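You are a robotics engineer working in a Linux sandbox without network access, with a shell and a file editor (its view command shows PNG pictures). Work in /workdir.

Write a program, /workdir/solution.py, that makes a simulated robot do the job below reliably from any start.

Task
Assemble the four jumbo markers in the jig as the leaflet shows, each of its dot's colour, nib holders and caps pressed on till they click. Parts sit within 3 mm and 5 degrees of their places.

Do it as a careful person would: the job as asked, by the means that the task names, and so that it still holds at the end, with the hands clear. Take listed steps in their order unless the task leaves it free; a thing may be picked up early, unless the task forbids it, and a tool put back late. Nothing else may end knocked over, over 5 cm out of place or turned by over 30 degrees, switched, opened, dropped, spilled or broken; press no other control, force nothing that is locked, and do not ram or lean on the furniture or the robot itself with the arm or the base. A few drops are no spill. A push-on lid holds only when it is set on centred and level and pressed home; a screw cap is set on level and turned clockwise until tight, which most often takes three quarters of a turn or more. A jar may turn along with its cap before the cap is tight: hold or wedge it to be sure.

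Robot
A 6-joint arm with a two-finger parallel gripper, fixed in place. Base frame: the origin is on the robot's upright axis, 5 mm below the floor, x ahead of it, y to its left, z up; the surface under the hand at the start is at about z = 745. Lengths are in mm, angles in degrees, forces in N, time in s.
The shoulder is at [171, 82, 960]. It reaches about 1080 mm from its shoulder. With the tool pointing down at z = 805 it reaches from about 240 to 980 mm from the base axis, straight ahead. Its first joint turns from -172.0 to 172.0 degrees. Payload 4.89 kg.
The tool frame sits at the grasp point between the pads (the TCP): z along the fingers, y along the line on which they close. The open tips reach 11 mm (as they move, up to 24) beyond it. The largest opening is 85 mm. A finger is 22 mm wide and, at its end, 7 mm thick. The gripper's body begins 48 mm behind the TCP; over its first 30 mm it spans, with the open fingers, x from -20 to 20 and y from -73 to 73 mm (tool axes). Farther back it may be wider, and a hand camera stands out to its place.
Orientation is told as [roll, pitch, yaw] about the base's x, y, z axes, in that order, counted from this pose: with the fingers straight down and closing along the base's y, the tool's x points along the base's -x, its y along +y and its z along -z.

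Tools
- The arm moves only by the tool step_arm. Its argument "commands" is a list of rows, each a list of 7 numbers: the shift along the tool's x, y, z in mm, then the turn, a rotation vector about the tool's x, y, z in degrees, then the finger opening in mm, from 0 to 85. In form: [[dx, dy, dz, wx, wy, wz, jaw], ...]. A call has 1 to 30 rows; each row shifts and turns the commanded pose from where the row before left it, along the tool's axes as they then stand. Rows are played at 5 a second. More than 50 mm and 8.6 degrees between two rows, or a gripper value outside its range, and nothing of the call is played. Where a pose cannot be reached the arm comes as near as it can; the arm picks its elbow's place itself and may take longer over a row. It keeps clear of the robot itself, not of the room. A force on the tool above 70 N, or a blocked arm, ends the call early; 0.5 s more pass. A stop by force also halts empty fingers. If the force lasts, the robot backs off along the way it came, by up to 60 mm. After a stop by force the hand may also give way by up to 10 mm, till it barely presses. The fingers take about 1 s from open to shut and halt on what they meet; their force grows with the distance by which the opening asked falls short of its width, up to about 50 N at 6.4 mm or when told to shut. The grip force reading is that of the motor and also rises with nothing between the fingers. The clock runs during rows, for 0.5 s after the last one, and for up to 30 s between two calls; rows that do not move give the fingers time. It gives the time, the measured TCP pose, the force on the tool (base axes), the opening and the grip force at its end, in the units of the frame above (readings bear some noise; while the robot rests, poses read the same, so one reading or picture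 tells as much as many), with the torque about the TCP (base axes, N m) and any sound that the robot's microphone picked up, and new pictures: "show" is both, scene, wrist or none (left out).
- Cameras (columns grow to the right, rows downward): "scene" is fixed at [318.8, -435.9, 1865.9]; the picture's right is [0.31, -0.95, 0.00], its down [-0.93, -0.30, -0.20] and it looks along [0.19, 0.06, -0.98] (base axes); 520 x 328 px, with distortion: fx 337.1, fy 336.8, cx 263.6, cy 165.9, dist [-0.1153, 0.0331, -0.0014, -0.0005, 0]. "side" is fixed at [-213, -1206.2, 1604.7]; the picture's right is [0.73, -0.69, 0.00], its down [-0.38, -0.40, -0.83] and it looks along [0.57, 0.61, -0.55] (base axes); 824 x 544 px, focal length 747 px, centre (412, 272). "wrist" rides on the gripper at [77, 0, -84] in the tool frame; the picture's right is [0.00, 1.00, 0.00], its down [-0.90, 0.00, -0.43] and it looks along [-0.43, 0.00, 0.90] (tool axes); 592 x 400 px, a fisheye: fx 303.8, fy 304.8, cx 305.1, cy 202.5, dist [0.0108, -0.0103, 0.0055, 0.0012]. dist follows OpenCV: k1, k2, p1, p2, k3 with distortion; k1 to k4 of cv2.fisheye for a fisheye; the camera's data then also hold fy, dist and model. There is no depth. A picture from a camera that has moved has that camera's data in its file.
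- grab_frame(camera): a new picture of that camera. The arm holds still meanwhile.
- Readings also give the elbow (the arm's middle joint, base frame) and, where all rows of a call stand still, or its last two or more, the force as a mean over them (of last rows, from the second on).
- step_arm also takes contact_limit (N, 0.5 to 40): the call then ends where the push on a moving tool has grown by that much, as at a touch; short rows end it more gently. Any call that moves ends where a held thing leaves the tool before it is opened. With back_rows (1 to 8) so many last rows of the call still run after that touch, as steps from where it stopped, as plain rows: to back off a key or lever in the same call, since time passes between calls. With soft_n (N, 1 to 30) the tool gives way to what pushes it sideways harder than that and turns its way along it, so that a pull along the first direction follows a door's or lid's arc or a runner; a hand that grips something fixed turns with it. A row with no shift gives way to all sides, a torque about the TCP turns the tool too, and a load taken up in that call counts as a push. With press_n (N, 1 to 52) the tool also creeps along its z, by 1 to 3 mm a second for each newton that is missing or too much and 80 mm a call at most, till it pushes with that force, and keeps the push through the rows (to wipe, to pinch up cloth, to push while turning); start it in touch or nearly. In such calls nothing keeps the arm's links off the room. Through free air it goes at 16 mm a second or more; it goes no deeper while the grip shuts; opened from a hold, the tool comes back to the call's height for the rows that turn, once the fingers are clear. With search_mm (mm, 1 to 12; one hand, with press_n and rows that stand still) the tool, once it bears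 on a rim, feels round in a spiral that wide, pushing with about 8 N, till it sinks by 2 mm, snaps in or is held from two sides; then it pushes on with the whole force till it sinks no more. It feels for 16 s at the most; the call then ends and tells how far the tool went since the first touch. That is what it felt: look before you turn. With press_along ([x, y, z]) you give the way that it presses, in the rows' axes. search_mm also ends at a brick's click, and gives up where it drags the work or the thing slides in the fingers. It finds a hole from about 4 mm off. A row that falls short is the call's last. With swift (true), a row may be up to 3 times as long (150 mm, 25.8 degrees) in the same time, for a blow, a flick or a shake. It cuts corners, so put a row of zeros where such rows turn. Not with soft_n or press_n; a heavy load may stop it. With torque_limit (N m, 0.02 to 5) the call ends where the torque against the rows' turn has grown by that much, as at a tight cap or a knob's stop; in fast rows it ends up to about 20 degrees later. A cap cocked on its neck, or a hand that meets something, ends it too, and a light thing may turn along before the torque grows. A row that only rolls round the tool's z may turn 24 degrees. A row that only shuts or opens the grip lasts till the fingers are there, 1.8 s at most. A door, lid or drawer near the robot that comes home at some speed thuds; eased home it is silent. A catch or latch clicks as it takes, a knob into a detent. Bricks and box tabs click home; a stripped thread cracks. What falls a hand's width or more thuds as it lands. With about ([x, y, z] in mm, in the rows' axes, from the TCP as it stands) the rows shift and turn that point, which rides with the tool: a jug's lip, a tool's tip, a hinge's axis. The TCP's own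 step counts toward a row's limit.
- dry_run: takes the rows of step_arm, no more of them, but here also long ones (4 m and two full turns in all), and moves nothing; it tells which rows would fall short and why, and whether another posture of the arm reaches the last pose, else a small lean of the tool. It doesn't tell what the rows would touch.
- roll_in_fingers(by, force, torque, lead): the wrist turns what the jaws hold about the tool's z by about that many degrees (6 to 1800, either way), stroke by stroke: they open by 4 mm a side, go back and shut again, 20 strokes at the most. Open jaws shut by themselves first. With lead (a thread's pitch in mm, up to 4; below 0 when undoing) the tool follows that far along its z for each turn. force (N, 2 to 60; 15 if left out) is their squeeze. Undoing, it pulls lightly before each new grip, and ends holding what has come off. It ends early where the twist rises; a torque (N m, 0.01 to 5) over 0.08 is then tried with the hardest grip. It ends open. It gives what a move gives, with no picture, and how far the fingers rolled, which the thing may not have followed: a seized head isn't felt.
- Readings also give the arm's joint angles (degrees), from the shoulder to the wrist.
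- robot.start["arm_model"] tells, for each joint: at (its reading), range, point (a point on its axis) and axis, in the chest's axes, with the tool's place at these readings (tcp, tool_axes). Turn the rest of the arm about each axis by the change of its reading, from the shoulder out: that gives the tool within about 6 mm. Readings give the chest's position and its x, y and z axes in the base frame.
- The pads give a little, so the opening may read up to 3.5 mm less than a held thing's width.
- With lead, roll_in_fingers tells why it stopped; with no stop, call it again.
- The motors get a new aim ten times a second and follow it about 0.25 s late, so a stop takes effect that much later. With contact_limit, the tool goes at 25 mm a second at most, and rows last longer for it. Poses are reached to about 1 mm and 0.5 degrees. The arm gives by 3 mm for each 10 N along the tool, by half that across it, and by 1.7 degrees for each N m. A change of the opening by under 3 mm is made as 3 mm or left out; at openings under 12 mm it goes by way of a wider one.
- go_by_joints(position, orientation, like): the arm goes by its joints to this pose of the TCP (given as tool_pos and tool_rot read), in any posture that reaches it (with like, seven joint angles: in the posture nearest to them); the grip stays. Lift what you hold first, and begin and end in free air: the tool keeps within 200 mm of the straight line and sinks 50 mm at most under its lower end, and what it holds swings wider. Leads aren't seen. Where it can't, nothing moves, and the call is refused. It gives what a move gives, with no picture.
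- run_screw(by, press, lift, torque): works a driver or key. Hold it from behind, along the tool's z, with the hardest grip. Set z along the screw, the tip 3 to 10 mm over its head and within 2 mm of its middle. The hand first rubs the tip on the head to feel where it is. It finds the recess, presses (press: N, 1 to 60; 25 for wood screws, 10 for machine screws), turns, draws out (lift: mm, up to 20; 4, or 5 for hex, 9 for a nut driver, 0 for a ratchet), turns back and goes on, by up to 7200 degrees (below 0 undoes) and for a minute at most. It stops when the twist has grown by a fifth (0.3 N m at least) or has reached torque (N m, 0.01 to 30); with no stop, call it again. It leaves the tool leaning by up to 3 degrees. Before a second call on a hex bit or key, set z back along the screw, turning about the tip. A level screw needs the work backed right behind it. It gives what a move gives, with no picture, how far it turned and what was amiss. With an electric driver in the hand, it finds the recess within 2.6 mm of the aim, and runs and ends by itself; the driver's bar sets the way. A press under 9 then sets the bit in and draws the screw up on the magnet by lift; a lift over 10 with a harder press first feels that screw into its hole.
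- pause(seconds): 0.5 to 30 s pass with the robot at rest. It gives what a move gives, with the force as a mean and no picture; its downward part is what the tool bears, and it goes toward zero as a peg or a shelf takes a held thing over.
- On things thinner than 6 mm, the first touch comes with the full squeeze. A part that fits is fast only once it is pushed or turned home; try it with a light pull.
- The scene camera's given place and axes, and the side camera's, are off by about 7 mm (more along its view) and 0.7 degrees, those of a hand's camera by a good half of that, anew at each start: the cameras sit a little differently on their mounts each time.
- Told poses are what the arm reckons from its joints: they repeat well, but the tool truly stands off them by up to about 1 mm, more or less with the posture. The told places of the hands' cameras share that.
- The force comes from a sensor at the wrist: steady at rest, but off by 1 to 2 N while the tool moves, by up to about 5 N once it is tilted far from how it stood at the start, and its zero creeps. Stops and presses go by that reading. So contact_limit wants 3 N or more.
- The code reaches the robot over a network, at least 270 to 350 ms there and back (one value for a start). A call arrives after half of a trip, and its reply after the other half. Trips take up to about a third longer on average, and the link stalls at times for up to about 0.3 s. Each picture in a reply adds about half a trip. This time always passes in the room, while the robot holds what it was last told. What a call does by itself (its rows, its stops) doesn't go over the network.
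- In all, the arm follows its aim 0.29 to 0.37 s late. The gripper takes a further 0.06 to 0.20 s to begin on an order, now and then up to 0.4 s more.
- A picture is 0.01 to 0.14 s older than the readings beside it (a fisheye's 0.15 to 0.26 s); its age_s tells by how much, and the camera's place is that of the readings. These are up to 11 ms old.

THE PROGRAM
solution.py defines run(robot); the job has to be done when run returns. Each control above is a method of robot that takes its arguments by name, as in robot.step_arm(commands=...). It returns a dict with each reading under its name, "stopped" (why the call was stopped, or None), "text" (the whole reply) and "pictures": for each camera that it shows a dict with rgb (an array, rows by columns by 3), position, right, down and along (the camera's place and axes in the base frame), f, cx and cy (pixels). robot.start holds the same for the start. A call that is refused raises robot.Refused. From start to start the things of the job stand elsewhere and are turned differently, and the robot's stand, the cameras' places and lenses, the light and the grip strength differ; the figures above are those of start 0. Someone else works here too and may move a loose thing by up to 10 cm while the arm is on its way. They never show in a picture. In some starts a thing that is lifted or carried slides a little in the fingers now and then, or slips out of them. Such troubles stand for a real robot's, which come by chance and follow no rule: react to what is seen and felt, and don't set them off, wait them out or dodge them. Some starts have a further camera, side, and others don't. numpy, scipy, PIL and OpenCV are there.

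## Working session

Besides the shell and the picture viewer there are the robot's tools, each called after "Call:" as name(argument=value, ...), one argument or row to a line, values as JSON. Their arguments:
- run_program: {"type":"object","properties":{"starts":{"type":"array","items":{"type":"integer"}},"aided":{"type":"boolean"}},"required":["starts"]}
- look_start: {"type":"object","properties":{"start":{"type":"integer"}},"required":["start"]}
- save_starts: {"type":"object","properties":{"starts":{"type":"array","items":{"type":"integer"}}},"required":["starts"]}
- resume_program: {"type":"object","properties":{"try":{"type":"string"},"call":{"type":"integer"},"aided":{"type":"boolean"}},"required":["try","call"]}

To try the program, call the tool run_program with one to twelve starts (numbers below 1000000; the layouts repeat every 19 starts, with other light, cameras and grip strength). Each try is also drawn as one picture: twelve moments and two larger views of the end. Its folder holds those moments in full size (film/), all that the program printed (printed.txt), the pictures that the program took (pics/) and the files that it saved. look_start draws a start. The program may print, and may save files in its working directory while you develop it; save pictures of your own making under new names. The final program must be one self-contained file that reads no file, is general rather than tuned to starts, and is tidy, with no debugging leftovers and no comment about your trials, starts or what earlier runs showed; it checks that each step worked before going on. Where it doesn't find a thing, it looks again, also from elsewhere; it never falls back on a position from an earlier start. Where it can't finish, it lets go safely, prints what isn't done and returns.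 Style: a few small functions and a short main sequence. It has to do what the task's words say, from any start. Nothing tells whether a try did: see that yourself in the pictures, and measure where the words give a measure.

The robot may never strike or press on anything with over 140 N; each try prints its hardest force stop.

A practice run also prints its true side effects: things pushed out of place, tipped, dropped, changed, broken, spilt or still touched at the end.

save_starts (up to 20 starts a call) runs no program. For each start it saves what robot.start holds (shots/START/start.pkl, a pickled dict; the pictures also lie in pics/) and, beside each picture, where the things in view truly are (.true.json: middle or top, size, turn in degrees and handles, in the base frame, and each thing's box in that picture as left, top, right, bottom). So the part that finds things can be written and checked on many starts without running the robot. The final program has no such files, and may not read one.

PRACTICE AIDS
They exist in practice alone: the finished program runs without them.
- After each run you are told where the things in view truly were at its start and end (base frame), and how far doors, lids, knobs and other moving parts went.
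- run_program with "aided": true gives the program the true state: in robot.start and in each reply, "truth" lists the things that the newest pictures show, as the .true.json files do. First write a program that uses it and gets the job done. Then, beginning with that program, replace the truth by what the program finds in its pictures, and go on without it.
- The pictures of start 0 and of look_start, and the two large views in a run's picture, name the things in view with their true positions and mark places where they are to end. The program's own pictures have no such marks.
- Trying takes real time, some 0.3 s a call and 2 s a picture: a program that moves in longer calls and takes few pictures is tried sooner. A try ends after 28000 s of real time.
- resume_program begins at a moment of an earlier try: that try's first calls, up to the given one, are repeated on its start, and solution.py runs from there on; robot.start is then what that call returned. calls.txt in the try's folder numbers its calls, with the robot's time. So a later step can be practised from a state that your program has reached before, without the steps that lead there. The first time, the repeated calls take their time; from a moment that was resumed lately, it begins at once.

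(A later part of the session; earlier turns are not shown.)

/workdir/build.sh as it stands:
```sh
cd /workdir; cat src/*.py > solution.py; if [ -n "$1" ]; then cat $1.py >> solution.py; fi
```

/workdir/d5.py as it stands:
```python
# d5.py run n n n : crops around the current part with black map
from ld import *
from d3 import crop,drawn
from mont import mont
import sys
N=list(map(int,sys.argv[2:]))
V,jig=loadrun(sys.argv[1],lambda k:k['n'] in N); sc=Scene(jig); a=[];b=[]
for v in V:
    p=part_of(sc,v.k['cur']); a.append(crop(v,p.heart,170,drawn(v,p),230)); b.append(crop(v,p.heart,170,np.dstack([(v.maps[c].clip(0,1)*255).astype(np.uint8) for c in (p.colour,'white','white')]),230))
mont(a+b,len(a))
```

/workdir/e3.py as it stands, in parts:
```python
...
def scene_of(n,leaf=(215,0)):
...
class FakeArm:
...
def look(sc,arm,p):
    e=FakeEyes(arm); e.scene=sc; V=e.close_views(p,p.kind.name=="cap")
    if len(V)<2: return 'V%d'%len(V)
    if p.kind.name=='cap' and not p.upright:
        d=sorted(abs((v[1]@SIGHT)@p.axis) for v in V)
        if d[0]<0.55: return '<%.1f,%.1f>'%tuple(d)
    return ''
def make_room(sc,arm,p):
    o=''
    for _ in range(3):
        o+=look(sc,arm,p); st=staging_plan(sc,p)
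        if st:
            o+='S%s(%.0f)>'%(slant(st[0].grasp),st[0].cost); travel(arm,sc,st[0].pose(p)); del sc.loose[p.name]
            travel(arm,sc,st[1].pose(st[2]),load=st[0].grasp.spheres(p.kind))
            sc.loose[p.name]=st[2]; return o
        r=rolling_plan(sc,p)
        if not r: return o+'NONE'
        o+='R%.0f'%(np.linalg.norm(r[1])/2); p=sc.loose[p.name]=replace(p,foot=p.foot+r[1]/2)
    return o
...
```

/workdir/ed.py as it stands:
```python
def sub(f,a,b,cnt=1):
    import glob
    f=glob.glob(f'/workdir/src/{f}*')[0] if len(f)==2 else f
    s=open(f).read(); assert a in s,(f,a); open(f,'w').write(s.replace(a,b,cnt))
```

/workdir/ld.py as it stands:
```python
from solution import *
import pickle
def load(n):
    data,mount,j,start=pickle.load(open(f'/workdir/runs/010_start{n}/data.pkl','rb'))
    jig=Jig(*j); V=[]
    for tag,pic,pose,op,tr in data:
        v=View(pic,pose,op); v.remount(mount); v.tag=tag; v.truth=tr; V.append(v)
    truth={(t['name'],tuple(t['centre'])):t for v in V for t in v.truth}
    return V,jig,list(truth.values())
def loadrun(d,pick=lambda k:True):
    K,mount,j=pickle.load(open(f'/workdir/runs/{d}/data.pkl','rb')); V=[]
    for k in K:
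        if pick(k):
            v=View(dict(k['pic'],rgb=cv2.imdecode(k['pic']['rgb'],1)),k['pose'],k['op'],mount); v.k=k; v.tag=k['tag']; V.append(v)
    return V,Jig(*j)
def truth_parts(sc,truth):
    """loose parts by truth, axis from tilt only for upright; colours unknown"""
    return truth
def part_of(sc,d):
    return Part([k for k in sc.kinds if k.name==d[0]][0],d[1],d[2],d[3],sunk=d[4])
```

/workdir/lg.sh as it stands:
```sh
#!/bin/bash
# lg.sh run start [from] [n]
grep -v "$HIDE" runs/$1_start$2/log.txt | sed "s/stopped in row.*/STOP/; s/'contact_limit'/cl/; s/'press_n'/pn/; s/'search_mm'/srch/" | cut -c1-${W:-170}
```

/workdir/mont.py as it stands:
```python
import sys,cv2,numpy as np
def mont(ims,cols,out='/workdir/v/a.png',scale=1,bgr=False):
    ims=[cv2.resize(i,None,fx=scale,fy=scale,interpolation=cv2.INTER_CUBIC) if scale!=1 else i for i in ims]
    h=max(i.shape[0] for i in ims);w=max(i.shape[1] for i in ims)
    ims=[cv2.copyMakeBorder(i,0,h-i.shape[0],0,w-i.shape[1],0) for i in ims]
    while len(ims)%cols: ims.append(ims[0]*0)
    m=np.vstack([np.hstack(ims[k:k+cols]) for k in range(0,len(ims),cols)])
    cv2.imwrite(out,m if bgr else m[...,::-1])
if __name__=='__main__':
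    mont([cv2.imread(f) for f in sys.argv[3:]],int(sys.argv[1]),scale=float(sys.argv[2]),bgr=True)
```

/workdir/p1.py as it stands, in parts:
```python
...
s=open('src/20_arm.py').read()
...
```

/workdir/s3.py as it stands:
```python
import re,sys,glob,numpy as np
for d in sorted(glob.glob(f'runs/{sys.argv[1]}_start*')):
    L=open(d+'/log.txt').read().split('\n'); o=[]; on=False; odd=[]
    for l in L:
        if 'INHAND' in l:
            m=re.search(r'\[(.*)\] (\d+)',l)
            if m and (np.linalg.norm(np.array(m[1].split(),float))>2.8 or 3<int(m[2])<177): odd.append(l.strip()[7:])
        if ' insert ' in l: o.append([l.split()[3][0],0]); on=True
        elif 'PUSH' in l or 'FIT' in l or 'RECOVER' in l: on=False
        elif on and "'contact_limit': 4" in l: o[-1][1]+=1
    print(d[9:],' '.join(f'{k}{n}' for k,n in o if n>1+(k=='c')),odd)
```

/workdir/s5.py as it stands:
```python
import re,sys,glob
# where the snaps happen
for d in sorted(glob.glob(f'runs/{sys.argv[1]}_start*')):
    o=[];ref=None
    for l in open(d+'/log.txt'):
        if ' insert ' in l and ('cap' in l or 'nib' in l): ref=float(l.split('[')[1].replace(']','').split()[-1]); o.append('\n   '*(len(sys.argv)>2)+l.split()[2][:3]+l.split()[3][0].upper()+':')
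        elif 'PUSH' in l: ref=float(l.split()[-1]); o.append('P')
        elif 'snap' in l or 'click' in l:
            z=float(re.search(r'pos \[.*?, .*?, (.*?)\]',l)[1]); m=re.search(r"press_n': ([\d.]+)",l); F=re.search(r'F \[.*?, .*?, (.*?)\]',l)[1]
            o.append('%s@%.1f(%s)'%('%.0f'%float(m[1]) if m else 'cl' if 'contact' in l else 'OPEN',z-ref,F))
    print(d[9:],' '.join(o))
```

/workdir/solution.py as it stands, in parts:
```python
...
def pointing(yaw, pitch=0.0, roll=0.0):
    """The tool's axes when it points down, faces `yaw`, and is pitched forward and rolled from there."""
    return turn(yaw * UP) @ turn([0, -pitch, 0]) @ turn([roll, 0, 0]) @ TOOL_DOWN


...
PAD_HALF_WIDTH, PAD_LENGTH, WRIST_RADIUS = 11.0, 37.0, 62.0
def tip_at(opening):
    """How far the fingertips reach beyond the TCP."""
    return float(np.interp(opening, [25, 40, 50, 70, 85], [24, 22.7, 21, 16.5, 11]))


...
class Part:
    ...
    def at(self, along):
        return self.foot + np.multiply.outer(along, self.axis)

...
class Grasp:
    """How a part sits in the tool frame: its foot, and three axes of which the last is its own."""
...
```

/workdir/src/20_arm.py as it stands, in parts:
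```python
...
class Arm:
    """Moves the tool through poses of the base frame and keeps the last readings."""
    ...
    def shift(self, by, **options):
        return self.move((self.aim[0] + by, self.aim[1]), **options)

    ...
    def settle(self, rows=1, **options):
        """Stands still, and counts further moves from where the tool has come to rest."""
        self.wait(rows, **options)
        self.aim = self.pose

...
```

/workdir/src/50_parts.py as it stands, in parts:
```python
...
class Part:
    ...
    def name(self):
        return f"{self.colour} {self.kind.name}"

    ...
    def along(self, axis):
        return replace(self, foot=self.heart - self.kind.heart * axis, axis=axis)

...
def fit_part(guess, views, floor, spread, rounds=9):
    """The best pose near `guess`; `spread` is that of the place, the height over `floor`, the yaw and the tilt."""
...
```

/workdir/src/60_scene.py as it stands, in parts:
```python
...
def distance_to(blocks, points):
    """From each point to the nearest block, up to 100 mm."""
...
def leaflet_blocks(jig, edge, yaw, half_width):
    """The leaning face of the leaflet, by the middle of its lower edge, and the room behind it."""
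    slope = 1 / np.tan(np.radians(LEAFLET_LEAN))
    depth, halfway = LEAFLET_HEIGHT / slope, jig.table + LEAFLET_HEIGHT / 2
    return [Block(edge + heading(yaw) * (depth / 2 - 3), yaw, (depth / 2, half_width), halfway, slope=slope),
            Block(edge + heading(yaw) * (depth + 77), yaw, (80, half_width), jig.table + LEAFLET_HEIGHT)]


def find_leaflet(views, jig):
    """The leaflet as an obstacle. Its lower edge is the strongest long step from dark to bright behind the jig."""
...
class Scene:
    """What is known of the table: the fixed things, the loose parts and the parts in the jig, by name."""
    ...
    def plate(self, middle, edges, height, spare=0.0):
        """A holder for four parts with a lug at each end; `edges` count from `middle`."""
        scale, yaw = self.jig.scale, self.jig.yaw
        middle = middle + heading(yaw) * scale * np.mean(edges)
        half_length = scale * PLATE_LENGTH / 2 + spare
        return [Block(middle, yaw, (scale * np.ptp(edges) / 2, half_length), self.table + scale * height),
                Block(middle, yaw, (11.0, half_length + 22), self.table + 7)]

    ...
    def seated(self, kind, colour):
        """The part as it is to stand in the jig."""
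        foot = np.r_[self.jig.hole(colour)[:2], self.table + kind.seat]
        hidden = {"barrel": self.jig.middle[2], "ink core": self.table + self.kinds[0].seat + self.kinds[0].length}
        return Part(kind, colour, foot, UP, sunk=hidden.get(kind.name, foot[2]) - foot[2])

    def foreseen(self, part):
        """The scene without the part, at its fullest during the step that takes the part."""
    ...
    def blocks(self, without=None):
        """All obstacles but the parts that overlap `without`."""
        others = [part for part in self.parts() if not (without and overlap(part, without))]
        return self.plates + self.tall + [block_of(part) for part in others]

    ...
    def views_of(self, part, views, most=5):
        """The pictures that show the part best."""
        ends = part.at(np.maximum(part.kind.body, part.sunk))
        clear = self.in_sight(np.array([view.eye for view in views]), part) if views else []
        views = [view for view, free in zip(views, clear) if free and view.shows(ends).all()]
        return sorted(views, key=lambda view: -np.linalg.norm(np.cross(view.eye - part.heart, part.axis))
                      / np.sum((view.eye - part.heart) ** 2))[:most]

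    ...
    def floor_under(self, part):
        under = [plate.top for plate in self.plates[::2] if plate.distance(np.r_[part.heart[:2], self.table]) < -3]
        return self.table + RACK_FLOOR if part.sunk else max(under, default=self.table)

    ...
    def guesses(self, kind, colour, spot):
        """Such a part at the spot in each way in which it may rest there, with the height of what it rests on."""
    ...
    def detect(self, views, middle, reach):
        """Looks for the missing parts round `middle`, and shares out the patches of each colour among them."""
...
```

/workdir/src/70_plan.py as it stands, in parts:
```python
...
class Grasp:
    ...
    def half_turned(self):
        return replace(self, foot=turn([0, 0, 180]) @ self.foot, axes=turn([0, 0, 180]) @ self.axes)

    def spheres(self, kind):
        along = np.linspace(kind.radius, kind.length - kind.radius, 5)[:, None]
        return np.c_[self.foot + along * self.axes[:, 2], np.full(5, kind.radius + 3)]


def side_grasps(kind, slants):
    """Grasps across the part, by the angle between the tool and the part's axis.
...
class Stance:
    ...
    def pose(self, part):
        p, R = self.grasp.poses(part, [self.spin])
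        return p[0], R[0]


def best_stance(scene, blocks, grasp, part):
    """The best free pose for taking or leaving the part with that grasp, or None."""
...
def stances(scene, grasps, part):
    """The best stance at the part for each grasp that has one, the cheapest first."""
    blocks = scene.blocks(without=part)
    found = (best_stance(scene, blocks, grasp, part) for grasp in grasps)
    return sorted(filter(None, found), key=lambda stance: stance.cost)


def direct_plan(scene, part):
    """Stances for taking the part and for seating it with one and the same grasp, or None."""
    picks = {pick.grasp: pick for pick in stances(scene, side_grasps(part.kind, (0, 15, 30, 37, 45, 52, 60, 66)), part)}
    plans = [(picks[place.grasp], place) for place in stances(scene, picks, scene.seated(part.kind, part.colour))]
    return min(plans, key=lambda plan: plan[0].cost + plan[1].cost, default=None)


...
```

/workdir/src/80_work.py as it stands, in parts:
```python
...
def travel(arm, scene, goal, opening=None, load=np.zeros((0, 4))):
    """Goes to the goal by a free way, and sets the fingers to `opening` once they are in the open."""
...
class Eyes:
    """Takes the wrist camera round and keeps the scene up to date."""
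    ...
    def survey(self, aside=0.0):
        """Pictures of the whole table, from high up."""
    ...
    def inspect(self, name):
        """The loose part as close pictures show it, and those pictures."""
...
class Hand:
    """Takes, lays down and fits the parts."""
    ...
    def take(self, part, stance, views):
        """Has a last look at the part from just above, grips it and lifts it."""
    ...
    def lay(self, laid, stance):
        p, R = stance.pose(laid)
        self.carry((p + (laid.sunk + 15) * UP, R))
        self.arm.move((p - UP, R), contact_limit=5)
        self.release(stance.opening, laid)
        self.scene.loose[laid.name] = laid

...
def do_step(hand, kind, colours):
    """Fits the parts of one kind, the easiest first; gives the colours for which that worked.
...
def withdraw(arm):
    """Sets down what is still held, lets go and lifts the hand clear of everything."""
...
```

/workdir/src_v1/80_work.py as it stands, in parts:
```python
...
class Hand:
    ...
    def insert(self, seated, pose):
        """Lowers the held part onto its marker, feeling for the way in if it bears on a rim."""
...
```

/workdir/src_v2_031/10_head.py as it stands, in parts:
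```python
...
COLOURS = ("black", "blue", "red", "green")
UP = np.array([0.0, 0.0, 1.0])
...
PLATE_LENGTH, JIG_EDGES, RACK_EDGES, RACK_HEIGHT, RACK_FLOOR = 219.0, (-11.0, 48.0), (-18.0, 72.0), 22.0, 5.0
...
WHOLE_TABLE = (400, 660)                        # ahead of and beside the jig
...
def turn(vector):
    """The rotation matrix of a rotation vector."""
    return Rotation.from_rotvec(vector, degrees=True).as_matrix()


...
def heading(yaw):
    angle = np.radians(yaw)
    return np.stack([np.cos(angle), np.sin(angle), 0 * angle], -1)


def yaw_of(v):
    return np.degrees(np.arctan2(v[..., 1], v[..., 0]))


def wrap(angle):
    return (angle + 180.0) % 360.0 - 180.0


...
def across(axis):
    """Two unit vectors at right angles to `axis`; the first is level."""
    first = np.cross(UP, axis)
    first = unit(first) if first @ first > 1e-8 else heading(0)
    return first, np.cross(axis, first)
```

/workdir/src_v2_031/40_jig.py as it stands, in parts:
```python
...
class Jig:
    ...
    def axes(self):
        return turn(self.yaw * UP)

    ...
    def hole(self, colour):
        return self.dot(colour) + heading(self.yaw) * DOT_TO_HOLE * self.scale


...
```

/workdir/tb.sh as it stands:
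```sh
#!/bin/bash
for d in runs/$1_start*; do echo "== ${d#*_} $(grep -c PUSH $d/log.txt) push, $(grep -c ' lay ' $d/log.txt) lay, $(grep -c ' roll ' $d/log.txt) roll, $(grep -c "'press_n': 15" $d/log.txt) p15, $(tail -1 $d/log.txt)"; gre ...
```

```bash
cd /workdir && ./tb.sh 044; sed -i "s/\"'contact_limit': 5\" in l/\"'contact_limit': 4\" in l/" s3.py; python3 s3.py 044; python3 s5.py 044 | sed 's/([-0-9.]*)//g; s/@[-0-9.]*//g'
```

```text
== start57 8 push, 1 lay, 1 roll, 0 p15, END calls 465 pics 104 clock 1225.9 real 850 cpu 82

== start62 8 push, 0 lay, 0 roll, 0 p15, END calls 424 pics 85 clock 1130.3 real 784 cpu 64
a move was cut short (stopped in row 4: the held thing left the tool; the commanded pose i;#255 SEARCH blue nib holder;
== start69 8 push, 2 lay, 0 roll, 3 p15, END calls 445 pics 97 clock 1181.6 real 800 cpu 75
the black nib holder may have been moved;#315 SEARCH black nib holder;
== start70 8 push, 3 lay, 0 roll, 2 p15, END calls 458 pics 101 clock 1158.3 real 796 cpu 74
the green cap may have been moved;#406 SEARCH green cap;
== start71 6 push, 1 lay, 0 roll, 0 p15, END calls 575 pics 134 clock 1433.7 real 977 cpu 75
a move was cut short (stopped in row 12: the held thing left the tool; the commanded pose ;#147 SEARCH black ink core;#251 SEARCH black ink core;#261 SEARCH black ink core;
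== start72 8 push, 1 lay, 0 roll, 0 p15, END calls 444 pics 90 clock 1169.6 real 803 cpu 67

== start73 8 push, 2 lay, 0 roll, 0 p15, END calls 456 pics 93 clock 1222.2 real 837 cpu 69

== start74 8 push, 4 lay, 0 roll, 5 p15, END calls 497 pics 107 clock 1282.1 real 855 cpu 71
the blue nib holder may have been moved;FORGET blue nib holder;#300 SEARCH blue nib holder;
== start75 8 push, 0 lay, 0 roll, 3 p15, END calls 438 pics 83 clock 1173.8 real 837 cpu 65

== start76 8 push, 1 lay, 1 roll, 5 p15, END calls 464 pics 100 clock 1198.6 real 835 cpu 70
the black cap may have been moved;FORGET black cap;#379 SEARCH black cap;
== start77 8 push, 2 lay, 0 roll, 4 p15, END calls 526 pics 107 clock 1388.6 real 940 cpu 75
the black nib holder may have been moved;FORGET black nib holder;#54 SEARCH black nib holder;a move was cut short (stopped in row 22: the held thing left the tool; the commanded pose ;#193 SEARCH black nib holder;the blue ink core slipped;#212 SEARCH blue ink core;
== start78 8 push, 2 lay, 0 roll, 6 p15, END calls 476 pics 93 clock 1245.5 real 851 cpu 72

start57  []
start62  []
start69  []
start70  []
start71 n20 n2 []
start72 n7 []
start73 n2 n2 n2 []
start74 n2 n4 []
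start75 n7 n2 n2 n2 []
start76 n2 []
start77 b5 []
start78 b7 n2 n5 []
start57 blaN: P 21 redN: P 21 greN: P 20 bluN: P 21 greC: P 21 bluC: P 13 blaC: P 13 redC: P 21
start62 greN: P 29 redN: P 21 blaN: P 21 bluN: P 21 redC: P 21 blaC: P 21 greC: P 29 bluC: P 29
start69 greN: P 20 redN: P 20 bluN: P 21 blaN: P 20 redC: P cl greC: P cl bluC: P 13 blaC: P cl
start70 blaN: P 20 bluN: P 21 redN: P 20 greN: P 29 blaC: P cl bluC: P cl redC: P cl greC: P cl
start71 blaN: P 20 bluN: 12 redN: P 36 greN: 12 bluC: P 34 redC: P 27 blaC: P 35 greC: P 27
start72 greN: P 20 redN: P 20 bluN: P 21 blaN: P 13 redC: P 13 blaC: P 13 bluC: P 13 greC: P 13
start73 redN: P 29 greN: P 21 blaN: P 28 bluN: P 20 blaC: P 20 redC: P cl greC: P 20 bluC: P 12
start74 greN: P 20 blaN: P 20 redN: P 21 bluN: P 20 bluC: P 13 blaC: P 21 redC: P 20 greC: P 12
start75 greN: P 21 redN: P 21 bluN: P 13 blaN: P 12 redC: P 29 blaC: P 28 bluC: P 44 greC: P 36
start76 blaN: P 36 greN: P 28 redN: P 28 bluN: P 28 bluC: P 12 greC: P 20 redC: P 20 blaC: P cl
start77 blaN: P 44 redN: P 44 bluN: P 44 greN: P 44 blaC: P 37 bluC: P 37 redC: P 37 greC: P 45
start78 redN: P 20 bluN: P 13 blaN: P 20 greN: P 12 redC: P 12 bluC: P cl blaC: P 12 greC: P cl
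```

```bash
cd /workdir && cp -r src src_v3_044 && ./build.sh; HIDE='^    #' W=150 ./lg.sh 044 71 | sed -n '/#147 SEARCH/,/FIT black nib/p' | grep -A3 "black" | head -50
```

```text
  #147 SEARCH black ink core
   found black ink core m0.53 at [693.7 -52.3 747.2] ax [-0.94  0.34 -0.01] 
  #197 inspect blue ink core m0.87 at [664.7   7.9 788.4] ax [-0. -0.  1.]  2 
  #197 take blue ink core slant 0 w 14.0 open 28.0 cost 0
   hover 1 m0.83 moved 1.0 
--
#247 t611 FIT black ink core
  #251 SEARCH black ink core
   found black ink core m0.60 at [697.7 -52.4 745.4] ax [ 0.94 -0.33  0.  ] 
  #261 SEARCH black ink core
   found black ink core m0.66 at [696.5 -51.6 745.6] ax [ 0.95 -0.33 -0.  ] 
  #291 inspect black ink core m0.56 at [697.3 -53.4 745.5] ax [-0.95  0.33 -0.  ]  2 
  #291 take black ink core slant 66 w 14.0 open 28.0 cost 9
   hover 1 m0.49 moved 1.0 
   hover 3 m0.54 moved 0.5 
   held 14.4
  #299 insert black ink core [ 644.4 -146.5  833.5]
   #305 sees black ink core m0.93 off [-2.7 -0.4  1.4] 
#305 t750 FIT black nib holder
```

```bash
cd /workdir && export OMP_NUM_THREADS=1; python3 - <<'EOF'
import pickle
K=pickle.load(open('runs/044_start71/data.pkl','rb'))[0]
print([(k['n'],k['tag'][:3]) for k in K if 245<k['n']<295])
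EOF
python3 d5.py 044_start71 249 251 259 261 289 291; cat > r3.py <<'EOF'
from ld import *
for ns in ((249,251),(259,261),(289,291)):
    V,jig=loadrun('044_start71',lambda k:k['n'] in ns); sc=Scene(jig); p=part_of(sc,V[0].k['cur'])
    sc.plates+=sc.plate(np.array([672,87,0.]),RACK_EDGES,RACK_HEIGHT)
    for g,f in sc.guesses(p.kind,p.colour,p.heart):
        sh=sc.views_of(g,V); print(ns,len(sh),sh and round(fit_part(g,sh,f,(10,4,180,25) if g.leaning else (6,0,180,0),rounds=4).match,2),end='; ')
    print(len(sc.views_of(p,V)),fit_part(p,V,sc.table,(3,0,10,0)).match)
EOF
python3 r3.py
```

```text
[(247, 'see'), (249, 'clo'), (251, 'clo'), (253, 'sea'), (255, 'sea'), (257, 'sea'), (259, 'clo'), (261, 'clo'), (263, 'sea'), (265, 'sea'), (267, 'sea'), (269, 'sur'), (271, 'sur'), (273, 'sur'), (275, 'sur'), (277, 'sur'), (279, 'sur'), (281, 'sur'), (283, 'sur'), (285, 'sur'), (287, 'sur'), (289, 'clo'), (291, 'clo'), (293, 'tak')]
(249, 251) 2 0.12; (249, 251) 0 []; (249, 251) 2 0.17; 2 0.5644063
(259, 261) 2 0.12; (259, 261) 0 []; (259, 261) 2 0.17; 2 0.5693412
(289, 291) 2 0.12; (289, 291) 0 []; (289, 291) 2 0.25; 2 0.56804323
```

View /workdir/v/a.png

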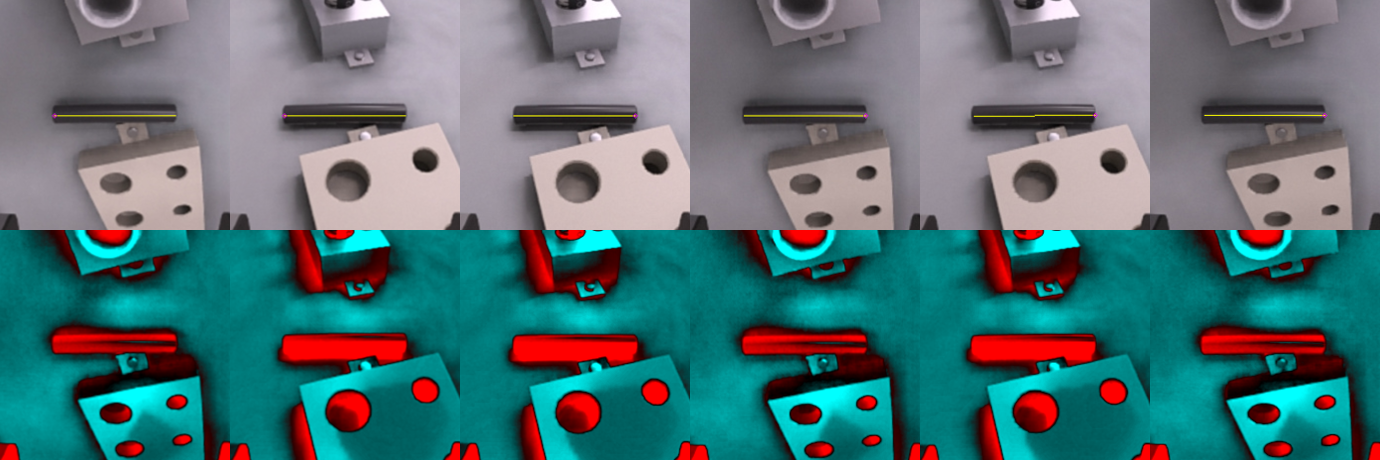

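```bash
cd /workdir && cat > /tmp/e.py <<'EOF'
import sys; sys.path.insert(0,'/workdir')
from ed import sub
sub('50','''    def both_ways(self):''','''    def turned(self, angle):
        return self.along(turn(angle * UP) @ self.axis)

    def both_ways(self):''')
sub('60','''            shown, spread = self.views_of(guess, views), (10, 4, 180, 25) if guess.leaning else (6, 0, 180, 0)
''','''            shown = max(self.views_of(guess, views), self.views_of(guess.turned(90), views), key=len)
            spread = (10, 4, 180, 25) if guess.leaning else (6, 0, 180, 0)
''')
sub('60','''                ways = [rough.along(turn(angle * UP) @ rough.axis) for angle in turns]
                found += [fit_part(way, shown, floor, np.minimum(spread, [2, 2, 8, 8]), rounds=6) for way in ways]
''','''                found += [fit_part(rough.turned(angle), shown, floor, np.minimum(spread, [2, 2, 8, 8]), rounds=6)
                          for angle in turns]
''')
EOF
python3 /tmp/e.py && ./build.sh && cat > e6.py <<'EOF'
# dropped parts against walls: can they be looked at and taken?
from e3 import *
rng=np.random.default_rng(int(sys.argv[1]))
for it in range(int(sys.argv[2])):
    n=rng.integers(19); sc=scene_of(n,leaf=(250,0)); k=sc.kinds[it%4]; c=COLOURS[rng.integers(4)]; p=sc.loose[f'{c} {k.name}']
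    a,b=p.heart,sc.jig.hole(c); sc=sc.foreseen(p); del sc.built[p.name]
    for o in COLOURS:
        if rng.random()<.5: sc.built.pop(f'{o} {k.name}',0)
    B=sc.blocks()
    def gap(m,ax): return distance_to(B,m+np.linspace(-.5,.5,9)[:,None]*(k.length-k.radius)*ax).min()-k.radius
    while True:
        m=a+(b-a)*rng.random()+rng.normal(size=3)*15; m[2]=sc.table+k.radius; ax=heading(rng.random()*360)
        top=sc.floor_under(Part(k,c,m-k.heart*ax,ax))
        if top>sc.table and rng.random()<.3: m[2]=top+k.radius+.01
        if gap(m,ax)>0: break
    side=across(ax)[0]; far=rng.exponential(120)*(m[2]<sc.table+20)
    while far>0:
        if gap(m+side,ax)>0: m=m+side
        else:
            alt=[x for x in (turn(s*UP)@ax for s in (1.5,-1.5)) if gap(m+side*.8,x)>0]
            if not alt: break
            ax=alt[0]; m=m+side*.8; side=across(ax)[0]; far-=3
        far-=1
    q=(m-sc.jig.middle)@sc.jig.axes
    if q[0]<-320: continue
    p=sc.loose[p.name]=Part(k,c,m-k.length/2*ax,ax); arm=FakeArm(); o=''; plan=None
    try:
        for _ in range(2):
            for w in (p.both_ways() if k.name=='ink core' else [p]):
                if plan:=direct_plan(sc,w): p=w; break
            if plan or o: break
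            o+=make_room(sc,arm,p); p=sc.loose[p.name]
        if plan:
            o+=look(sc,arm,p); travel(arm,sc,plan[0].pose(p),plan[0].opening); arm.opening=plan[0].grasp.width; del sc.loose[p.name]
            travel(arm,sc,plan[1].pose(sc.seated(k,c)),load=plan[0].grasp.spheres(k))
    except Trouble: o+='NOWAY'; plan=None
    print('ok' if plan and 'V0' not in o else 'BAD',n,k.name[0],o or '-',(m-UP*sc.table).round().astype(int),q[:2].round(),'yaw %.0f'%wrap(yaw_of(ax)-sc.jig.yaw),flush=True)
EOF
export OMP_NUM_THREADS=1 OPENBLAS_NUM_THREADS=1; (timeout 560 python3 e6.py 1 200 > /tmp/a.txt 2>&1 & timeout 560 python3 e6.py 2 200 > /tmp/b.txt 2>&1; wait); cat /tmp/a.txt /tmp/b.txt | cut -d' ' -f1,3 | sort | uniq -c; grep -h BAD /tmp/a.txt /tmp/b.txt | sort -k3,3 | head -50
```

```text
      1 BAD b
      8 BAD c
      1 BAD i
      7 BAD n
     99 ok b
     91 ok c
     99 ok i
     92 ok n
BAD 6 b NONE [ 993 -306   13] [240. 149.] yaw -90
BAD 0 c NONE [ 542 -371   11] [-27. -48.] yaw -110
BAD 12 c NONE [ 672 -200   11] [ 62. -15.] yaw 94
BAD 13 c NONE [599 282  11] [-29. -12.] yaw -118
BAD 15 c NONE [ 633 -323   11] [ 64. -60.] yaw 105
BAD 16 c NONE [ 704 -112   11] [ 62. -63.] yaw 100
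BAD 5 c NONE [ 524 -374   11] [-27. -56.] yaw -107
BAD 9 c NONE [ 349 -688   11] [ 62. -87.] yaw 87
BAD 9 c NONE [ 418 -574   50] [44. 46.] yaw 147
BAD 0 i NONE [ 631 -289    7] [57. 39.] yaw 91
BAD 0 n NONE [ 541 -348   12] [-30. -25.] yaw -110
BAD 12 n NONE [ 583 -256   12] [-25. -73.] yaw -96
BAD 14 n NONE [ 766 -822   12] [ 174. -584.] yaw -171
BAD 15 n NONE [ 465 -985   12] [-125. -717.] yaw 153
BAD 17 n SN(21)>NOWAY [  -8 -857   12] [  -6. -384.] yaw -161
BAD 2 n NONE [684  59  12] [67. 24.] yaw 86
BAD 4 n NONE [ 672 -357   12] [129. -19.] yaw -132
```

```bash
cd /workdir; cat > /tmp/e.py <<'EOF'
import sys; sys.path.insert(0,'/workdir')
from ed import sub
sub('70','''    for bite in (kind.radius - 2.5, kind.radius - 6) if kind.length < 70 else ():
        foot = (tip_at(kind.length) - bite) * z - kind.length / 2 * y
        yield Grasp(foot, np.c_[x, -z, y], kind.length, 25 + kind.radius - bite)
''','''    for short, aside in ((2.5, 0), (6, 0), (7, 3), (7, -3)) if kind.length < 70 else ():
        foot = (tip_at(kind.length) - kind.radius + short) * z - kind.length / 2 * y + aside * x
        yield Grasp(foot, np.c_[x, -z, y], kind.length, 25 + short + abs(aside))
''')
sub('70','''    line, top = part.at(np.linspace(0, part.kind.length, 5)), part.heart + UP * (part.kind.radius - 8 * part.axis[2])
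''','''    line, middle = part.at(np.linspace(0, part.kind.length, 5)), part.heart - 8 * part.axis[2] * UP
''')
sub('70','''    for behind, facing in itertools.product((19, 16, 13, 10), (-way, way)):
        p, R = top + (PAD_HALF_WIDTH - behind) * way + tip_at(0) * UP, pointing(yaw_of(facing))
        stroke = 2 * (behind - 2) * way
''','''    for lean, behind, facing in itertools.product((0, 12, 24), (19, 16, 13, 10), (-1, 1)):
        R = pointing(yaw_of(facing * way), -facing * lean)
        face = -facing * R[:, 0]
        p = middle + (PAD_HALF_WIDTH - behind) * face - (part.kind.radius + tip_at(0)) * R[:, 2]
        stroke = (behind - 2) * (way + face)
''')
sub('80','foot=part.foot + stroke / 2)','foot=part.foot + stroke * [0.5, 0.5, 0])')
EOF
python3 /tmp/e.py && ./build.sh && sed -i 's/foot=p.foot+r\[1\]\/2/foot=p.foot+r[1]*[.5,.5,0]/' e3.py && python3 -c "
from solution import *
for f in (-1,1):
    way=heading(0); R=pointing(yaw_of(f*way),-f*20); print((-f*R[:,0]).round(2),R[:,2].round(2))"; sed -i 's/k=sc.kinds\[it%4\]/k=sc.kinds[(2,3,2,3,0,1)[it%6]]/' e6.py; export OMP_NUM_THREADS=1 OPENBLAS_NUM_THREADS=1; (timeout 560 python3 e6.py 3 300 > /tmp/a.txt 2>&1 & timeout 560 python3 e6.py 4 300 > /tmp/b.txt 2>&1; wait); cat /tmp/a.txt /tmp/b.txt | cut -d' ' -f1,3 | sort | uniq -c; grep -h BAD /tmp/a.txt /tmp/b.txt | sort -k3,3 | head -50
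```

```text
[ 0.94  0.   -0.34] [-0.34 -0.   -0.94]
[ 0.94 -0.   -0.34] [-0.34  0.   -0.94]
      1 BAD b
      4 BAD c
      1 BAD n
     99 ok b
    194 ok c
    100 ok i
    196 ok n
BAD 18 b R11R17R8 [980 103  13] [427. 308.] yaw -89
BAD 0 c <0.1,0.8>NONE [ 584 -925   11] [  50. -598.] yaw 165
BAD 10 c <0.4,0.8>NONE [ 665 -206   48] [  8. -61.] yaw -127
BAD 12 c NONE [ 640 -184   49] [30.  0.] yaw -11
BAD 16 c <0.4,0.7>NONE [728 -34  11] [95. 11.] yaw 2
BAD 4 n V1NONE [ 745 -915   12] [ 238. -571.] yaw -153
```

```bash
cd /workdir && grep -m1 "FIT .* cap" runs/044_start72/log.txt; grep "FIT .* nib" runs/044_start72/log.txt; cat > exp2body.py <<'EOF'
def _run(robot):
    arm=Arm(robot); arm.jaw=arm.opening; eyes=Eyes(arm)
    eyes.mount,j=pickle.load(open('/workdir/runs/044_start72/data.pkl','rb'))[1:]
    sc=eyes.scene=Scene(Jig(*j)); jig=sc.jig; hand=Hand(arm,eyes)
    sc.plates+=sc.plate(jig.middle+jig.axes@[11,315,0],RACK_EDGES,RACK_HEIGHT)
    for k in sc.kinds[:3]:
        for c in COLOURS if k.name!='nib holder' else ('green','red'): sc.built[f'{c} {k.name}']=sc.seated(k,c)
    wall=sc.tall; sc.tall=wall+leaflet_blocks(jig,jig.middle+200*heading(jig.yaw),jig.yaw,500)
    V=eyes.survey(); sc.tall=wall+find_leaflet(V,jig); sc.detect(V,jig.middle,WHOLE_TABLE)
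    def to_wall(name,edge,sign,left):
        part,views=eyes.inspect(name); k=part.kind; out=heading(jig.yaw)*sign
        at=jig.middle+jig.axes@[edge*jig.scale,left,0]; at[2]=sc.table+k.radius
        for ax in (heading(jig.yaw+90),heading(jig.yaw-90)):
            laid=replace(part,foot=at+out*55-k.heart*ax,axis=ax)
            G=list(side_grasps(replace(k,hold=k.body),(90,))); G+=[g.half_turned() for g in G]
            S=[(p,best_stance(sc,sc.blocks(part),p.grasp,laid)) for p in stances(sc,G,part)]; S=[s for s in S if s[1]]
            if S: break
        hand.take(part,S[0][0],views); hand.lay(laid,S[0][1])
        R=pointing(jig.yaw,-sign*25); p=at+out*85-tip_at(0)*R[:,2]
        travel(arm,sc,(p,R),0); arm.settle(3); arm.shift(-out*(85-k.radius-11),step=3,contact_limit=4); arm.settle(); arm.shift(out*10+UP*30,step=5)
        sc.loose[name]=replace(laid,foot=laid.foot-out*(55-k.radius))
    to_wall('green cap',-11,-1,-50); to_wall('red cap',48,1,-50); to_wall('blue nib holder',-11,-1,20)
    print('PLACED')
    do_step(hand,sc.kinds[2],['blue']); do_step(hand,sc.kinds[3],['green','red']); withdraw(arm)
EOF
cat dev.py exp2body.py > exp.py; ./build.sh exp
```

```text
#339 t898 FIT red cap
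#217 t579 FIT green nib holder
#242 t646 FIT red nib holder
#287 t759 FIT blue nib holder
#314 t831 FIT black nib holder
```

Call:
resume_program(
  try="044_start72",
  call=287,
  aided=true,
)

```text
start 72: the program ran to its end; ended at 1289 s after 201 calls; force stops 0; side effects: none; picture: runs/045_start72/film.png
truly, at the start (base frame, mm): marker barrel middle [502.0, -148.0, 792.0], turned 35.0 degrees; ink core middle [569.0, 77.0, 800.0], turned -88.0 degrees; marker barrel middle [603.0, -110.0, 778.0], turned 60.0 degrees; ink core middle [572.0, -30.0, 800.0], turned -88.0 degrees; marker barrel middle [682.0, -190.0, 792.0], turned 73.0 degrees; ink core middle [567.0, 130.0, 800.0], turned -88.0 degrees; marker barrel middle [604.0, 192.0, 792.0], turned 107.0 degrees; ink core middle [570.0, 24.0, 800.0], turned -88.0 degrees; nib holder middle [438.0, -376.0, 762.0], turned 152.0 degrees; jumbo cap middle [676.0, -401.0, 761.0], turned 63.0 degrees; nib holder middle [616.0, -612.0, 762.0], turned 175.0 degrees; jumbo cap middle [761.0, -477.0, 761.0], turned 165.0 degrees; nib holder middle [615.0, -704.0, 762.0], turned 83.0 degrees; jumbo cap middle [736.0, -364.0, 761.0], turned -163.0 degrees; nib holder middle [530.0, -279.0, 762.0], turned 132.0 degrees; jumbo cap middle [486.0, -460.0, 761.0], turned 132.0 degrees
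truly, at the end (base frame, mm): marker barrel middle [590.0, -185.0, 798.0], turned -17.0 degrees; ink core middle [591.0, -185.0, 805.0], turned -125.0 degrees; marker barrel middle [592.0, -237.0, 798.0], turned 166.0 degrees; ink core middle [593.0, -237.0, 805.0], turned -109.0 degrees; marker barrel middle [593.0, -291.0, 798.0], turned 54.0 degrees; ink core middle [593.0, -291.0, 805.0], turned -131.0 degrees; marker barrel middle [595.0, -344.0, 798.0], turned 57.0 degrees; ink core middle [595.0, -344.0, 805.0], turned -114.0 degrees; nib holder middle [438.0, -376.0, 762.0], turned 152.0 degrees; jumbo cap middle [676.0, -401.0, 761.0], turned 63.0 degrees; nib holder middle [592.0, -237.0, 857.0], turned -91.0 degrees; jumbo cap middle [761.0, -477.0, 761.0], turned 165.0 degrees; nib holder middle [593.0, -291.0, 857.0], turned 167.0 degrees; jumbo cap middle [593.0, -291.0, 873.0], turned 139.0 degrees; nib holder middle [595.0, -344.0, 857.0], turned -177.0 degrees; jumbo cap middle [595.0, -345.0, 873.0], turned 156.0 degrees
```

```bash
cd /workdir && HIDE='^    #|hollow|hover 1' W=150 ./lg.sh 045 72 | sed -n '/PLACED/,$p' | head -80; grep -c PLACED runs/045*/log.txt
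```

```text
PLACED
#79 t952 FIT blue nib holder
   FORGET green cap
  #84 SEARCH green cap
   FORGET red cap
   found green cap m0.78 at [ 504.9 -315.9  760.8] ax [-0.04  1.    0.  ] err [ 1.1 -0.1  0.2] tilt 90 dyaw 89
  #95 inspect blue nib holder m0.59 at [ 531.7 -221.3  760.8] ax [-0.36  0.88 -0.33] err [ 0.3  0.3 -0.8] tilt 109 dyaw -112 2 
  #95 roll blue nib holder [-20.  -8.   0.]
    #98 t1007 1 {cl: 4} pos [538.7, -232.9, 799.6] F [-0.6, 0.1, 2.6] op 0.0   
  #105 inspect blue nib holder m0.90 at [ 531.2 -221.1  760.8] ax [-0.37  0.87 -0.33] err [ 0.8  0.1 -0.8] tilt 109 dyaw -113 2 
  #105 roll blue nib holder [-20.  -9.   0.]
    #108 t1037 1 {cl: 4} pos [538.5, -232.1, 799.6] F [0.1, 0.2, 0.9] op 0.0   
  #115 inspect blue nib holder m0.98 at [ 533.4 -225.3  761.4] ax [-0.39  0.92  0.  ] err [-0.4  0.3  0.6] tilt 90 dyaw -90 2 
  #115 roll blue nib holder [-20.  -9.  -2.]
    #118 t1068 1 {cl: 4} pos [533.0, -241.0, 797.1] F [-0.1, -0.6, 2.8] op 0.0 STOP
    #119 t1070 7 {pn: 5.0} pos [533.1, -240.8, 797.0] F [-0.3, 0.4, 6.7] op 0.0   
    #120 t1072 8 {pn: 5} pos [513.3, -249.2, 794.7] F [0.5, -1.5, 6.1] op 0.0   
  #127 inspect blue nib holder m0.76 at [ 521.6 -225.   760.8] ax [-0.38  0.87 -0.33] err [ 0.4  0.  -0.8] tilt 109 dyaw -90 2 
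  #127 take blue nib holder slant 52 w 23.7 open 29.7 cost 32
   hover 1 m0.81 moved 0.1 err [ 0.6  0.  -0.8] tilt 109 dyaw -90
   hover 3 m0.77 moved 0.1 err [ 0.6 -0.  -0.8] tilt 109 dyaw -90
    #131 t1106 1 {cl: 8} pos [519.3, -226.4, 776.1] F [1.0, -0.6, 2.9] op 30.0   
   held 24.3
   INHAND blue nib holder [-1.  -0.1 -0.1] 0
  #136 insert blue nib holder [ 577.2 -234.9  851.6]
    #137 t1125 26 {cl: 4} pos [576.8, -235.1, 857.6] F [1.3, -0.8, 3.6] op 24.3 STOP
    #138 t1127 7 {pn: 18.42} pos [576.6, -235.2, 853.1] F [1.5, -0.4, 15.1] op 24.3   
    #139 t1130 7 {pn: 15.42} pos [576.6, -235.2, 853.1] F [1.6, -0.4, 15.2] op 24.3   
    #140 t1132 7 {pn: 5.42} pos [576.6, -235.2, 853.5] F [1.8, -0.7, 4.3] op 24.3   
  #142 PUSH blue nib holder 879.1
    #145 t1144 2 {cl: 5} pos [592.8, -237.4, 880.3] F [-0.2, 0.5, 1.9] op 19.4 STOP
    #146 t1146 7 {pn: 13.52} pos [593.0, -237.5, 878.8] F [-0.5, 1.2, 12.5] op 19.4   
    #147 t1148 7 {pn: 21.52} pos [592.9, -237.8, 876.9] F [-0.3, 1.7, 21.4] op 19.4  snap 
    #148 t1151 7 {pn: 3.52} pos [592.4, -236.9, 877.7] F [-0.4, 0.2, 4.0] op 19.4   
   pushed True
#150 t1154 FIT green cap
   hollow green cap [-0.04  1.    0.  ] 0.99
   hollow green cap [ 0.04 -1.   -0.  ] 0.21
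  #155 inspect green cap m0.75 at [ 505.5 -316.4  760.8] ax [-0.04  1.    0.  ] err [0.5 0.4 0.2] tilt 90 dyaw 89 2 
  #155 take green cap slant 66 w 22.5 open 36.5 cost 5
   hover 1 m0.72 moved 0.9 err [ 0.4 -0.5  0.2] tilt 90 dyaw 89
   hover 3 m0.73 moved 0.7 err [ 0.5 -0.3  0.2] tilt 90 dyaw 89
    #159 t1182 1 {cl: 8} pos [505.2, -311.0, 778.1] F [0.1, 0.2, 1.3] op 36.9   
   held 22.8
   INHAND green cap [-0.1  0.1  0.5] 0
  #164 insert green cap [ 577.3 -340.8  878.2]
    #165 t1200 21 {cl: 4} pos [577.5, -341.2, 895.4] F [1.6, -0.7, 3.7] op 22.8   
    #166 t1203 13 {cl: 4} pos [577.8, -340.6, 881.7] F [2.1, -1.2, 3.7] op 22.8   
  #168 PUSH green cap 916.5
    #171 t1214 1 {cl: 5} pos [594.9, -344.1, 917.5] F [-0.4, 0.9, 2.5] op 0.0 STOP
    #172 t1217 7 {pn: 13.21} pos [595.2, -344.9, 915.5] F [-0.7, 0.6, 12.2] op 0.0  snap 
    #173 t1219 7 {pn: 3.21} pos [594.3, -344.1, 916.1] F [-0.6, 0.6, 4.0] op 0.0   
   pushed True
#175 t1222 FIT red cap
   hollow red cap [-0.01  1.    0.  ] 0.77
   hollow red cap [ 0.01 -1.   -0.  ] 0.28
  #179 inspect red cap m0.96 at [ 663.6 -312.6  760.8] ax [-0.01  1.    0.  ] err [0.4 0.6 0.2] tilt 90 dyaw 88 2 
  #179 take red cap slant 66 w 22.5 open 36.5 cost 15
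   hover 1 m0.91 moved 1.1 err [ 0.6 -0.5  0.2] tilt 90 dyaw 89
   hover 3 m0.93 moved 0.9 err [ 0.5 -0.3  0.2] tilt 90 dyaw 88
    #183 t1245 1 {cl: 8} pos [666.9, -298.0, 780.4] F [0.2, 0.9, 1.0] op 36.5   
   held 23.2
   INHAND red cap [-0.9 -0.2  0.1] 1
  #188 insert red cap [ 573.7 -287.2  887.1]
    #189 t1263 21 {cl: 4} pos [574.9, -287.9, 904.8] F [2.2, -1.1, 3.6] op 23.2   
    #190 t1267 13 {cl: 4} pos [574.7, -287.9, 891.1] F [1.6, -1.0, 3.6] op 23.2   
  #192 PUSH red cap 916.5
    #195 t1278 1 {cl: 5} pos [594.6, -290.9, 916.7] F [0.1, 0.2, 2.6] op 0.0 STOP
    #196 t1280 7 {pn: 13.21} pos [594.7, -291.3, 915.3] F [-0.2, 0.0, 10.8] op 0.0  snap 
    #197 t1282 7 {pn: 3.21} pos [594.4, -291.0, 915.7] F [0.3, -0.1, 3.7] op 0.0   
   pushed True
END calls 201 pics 42 clock 1289.1 real 289 cpu 17
1
```

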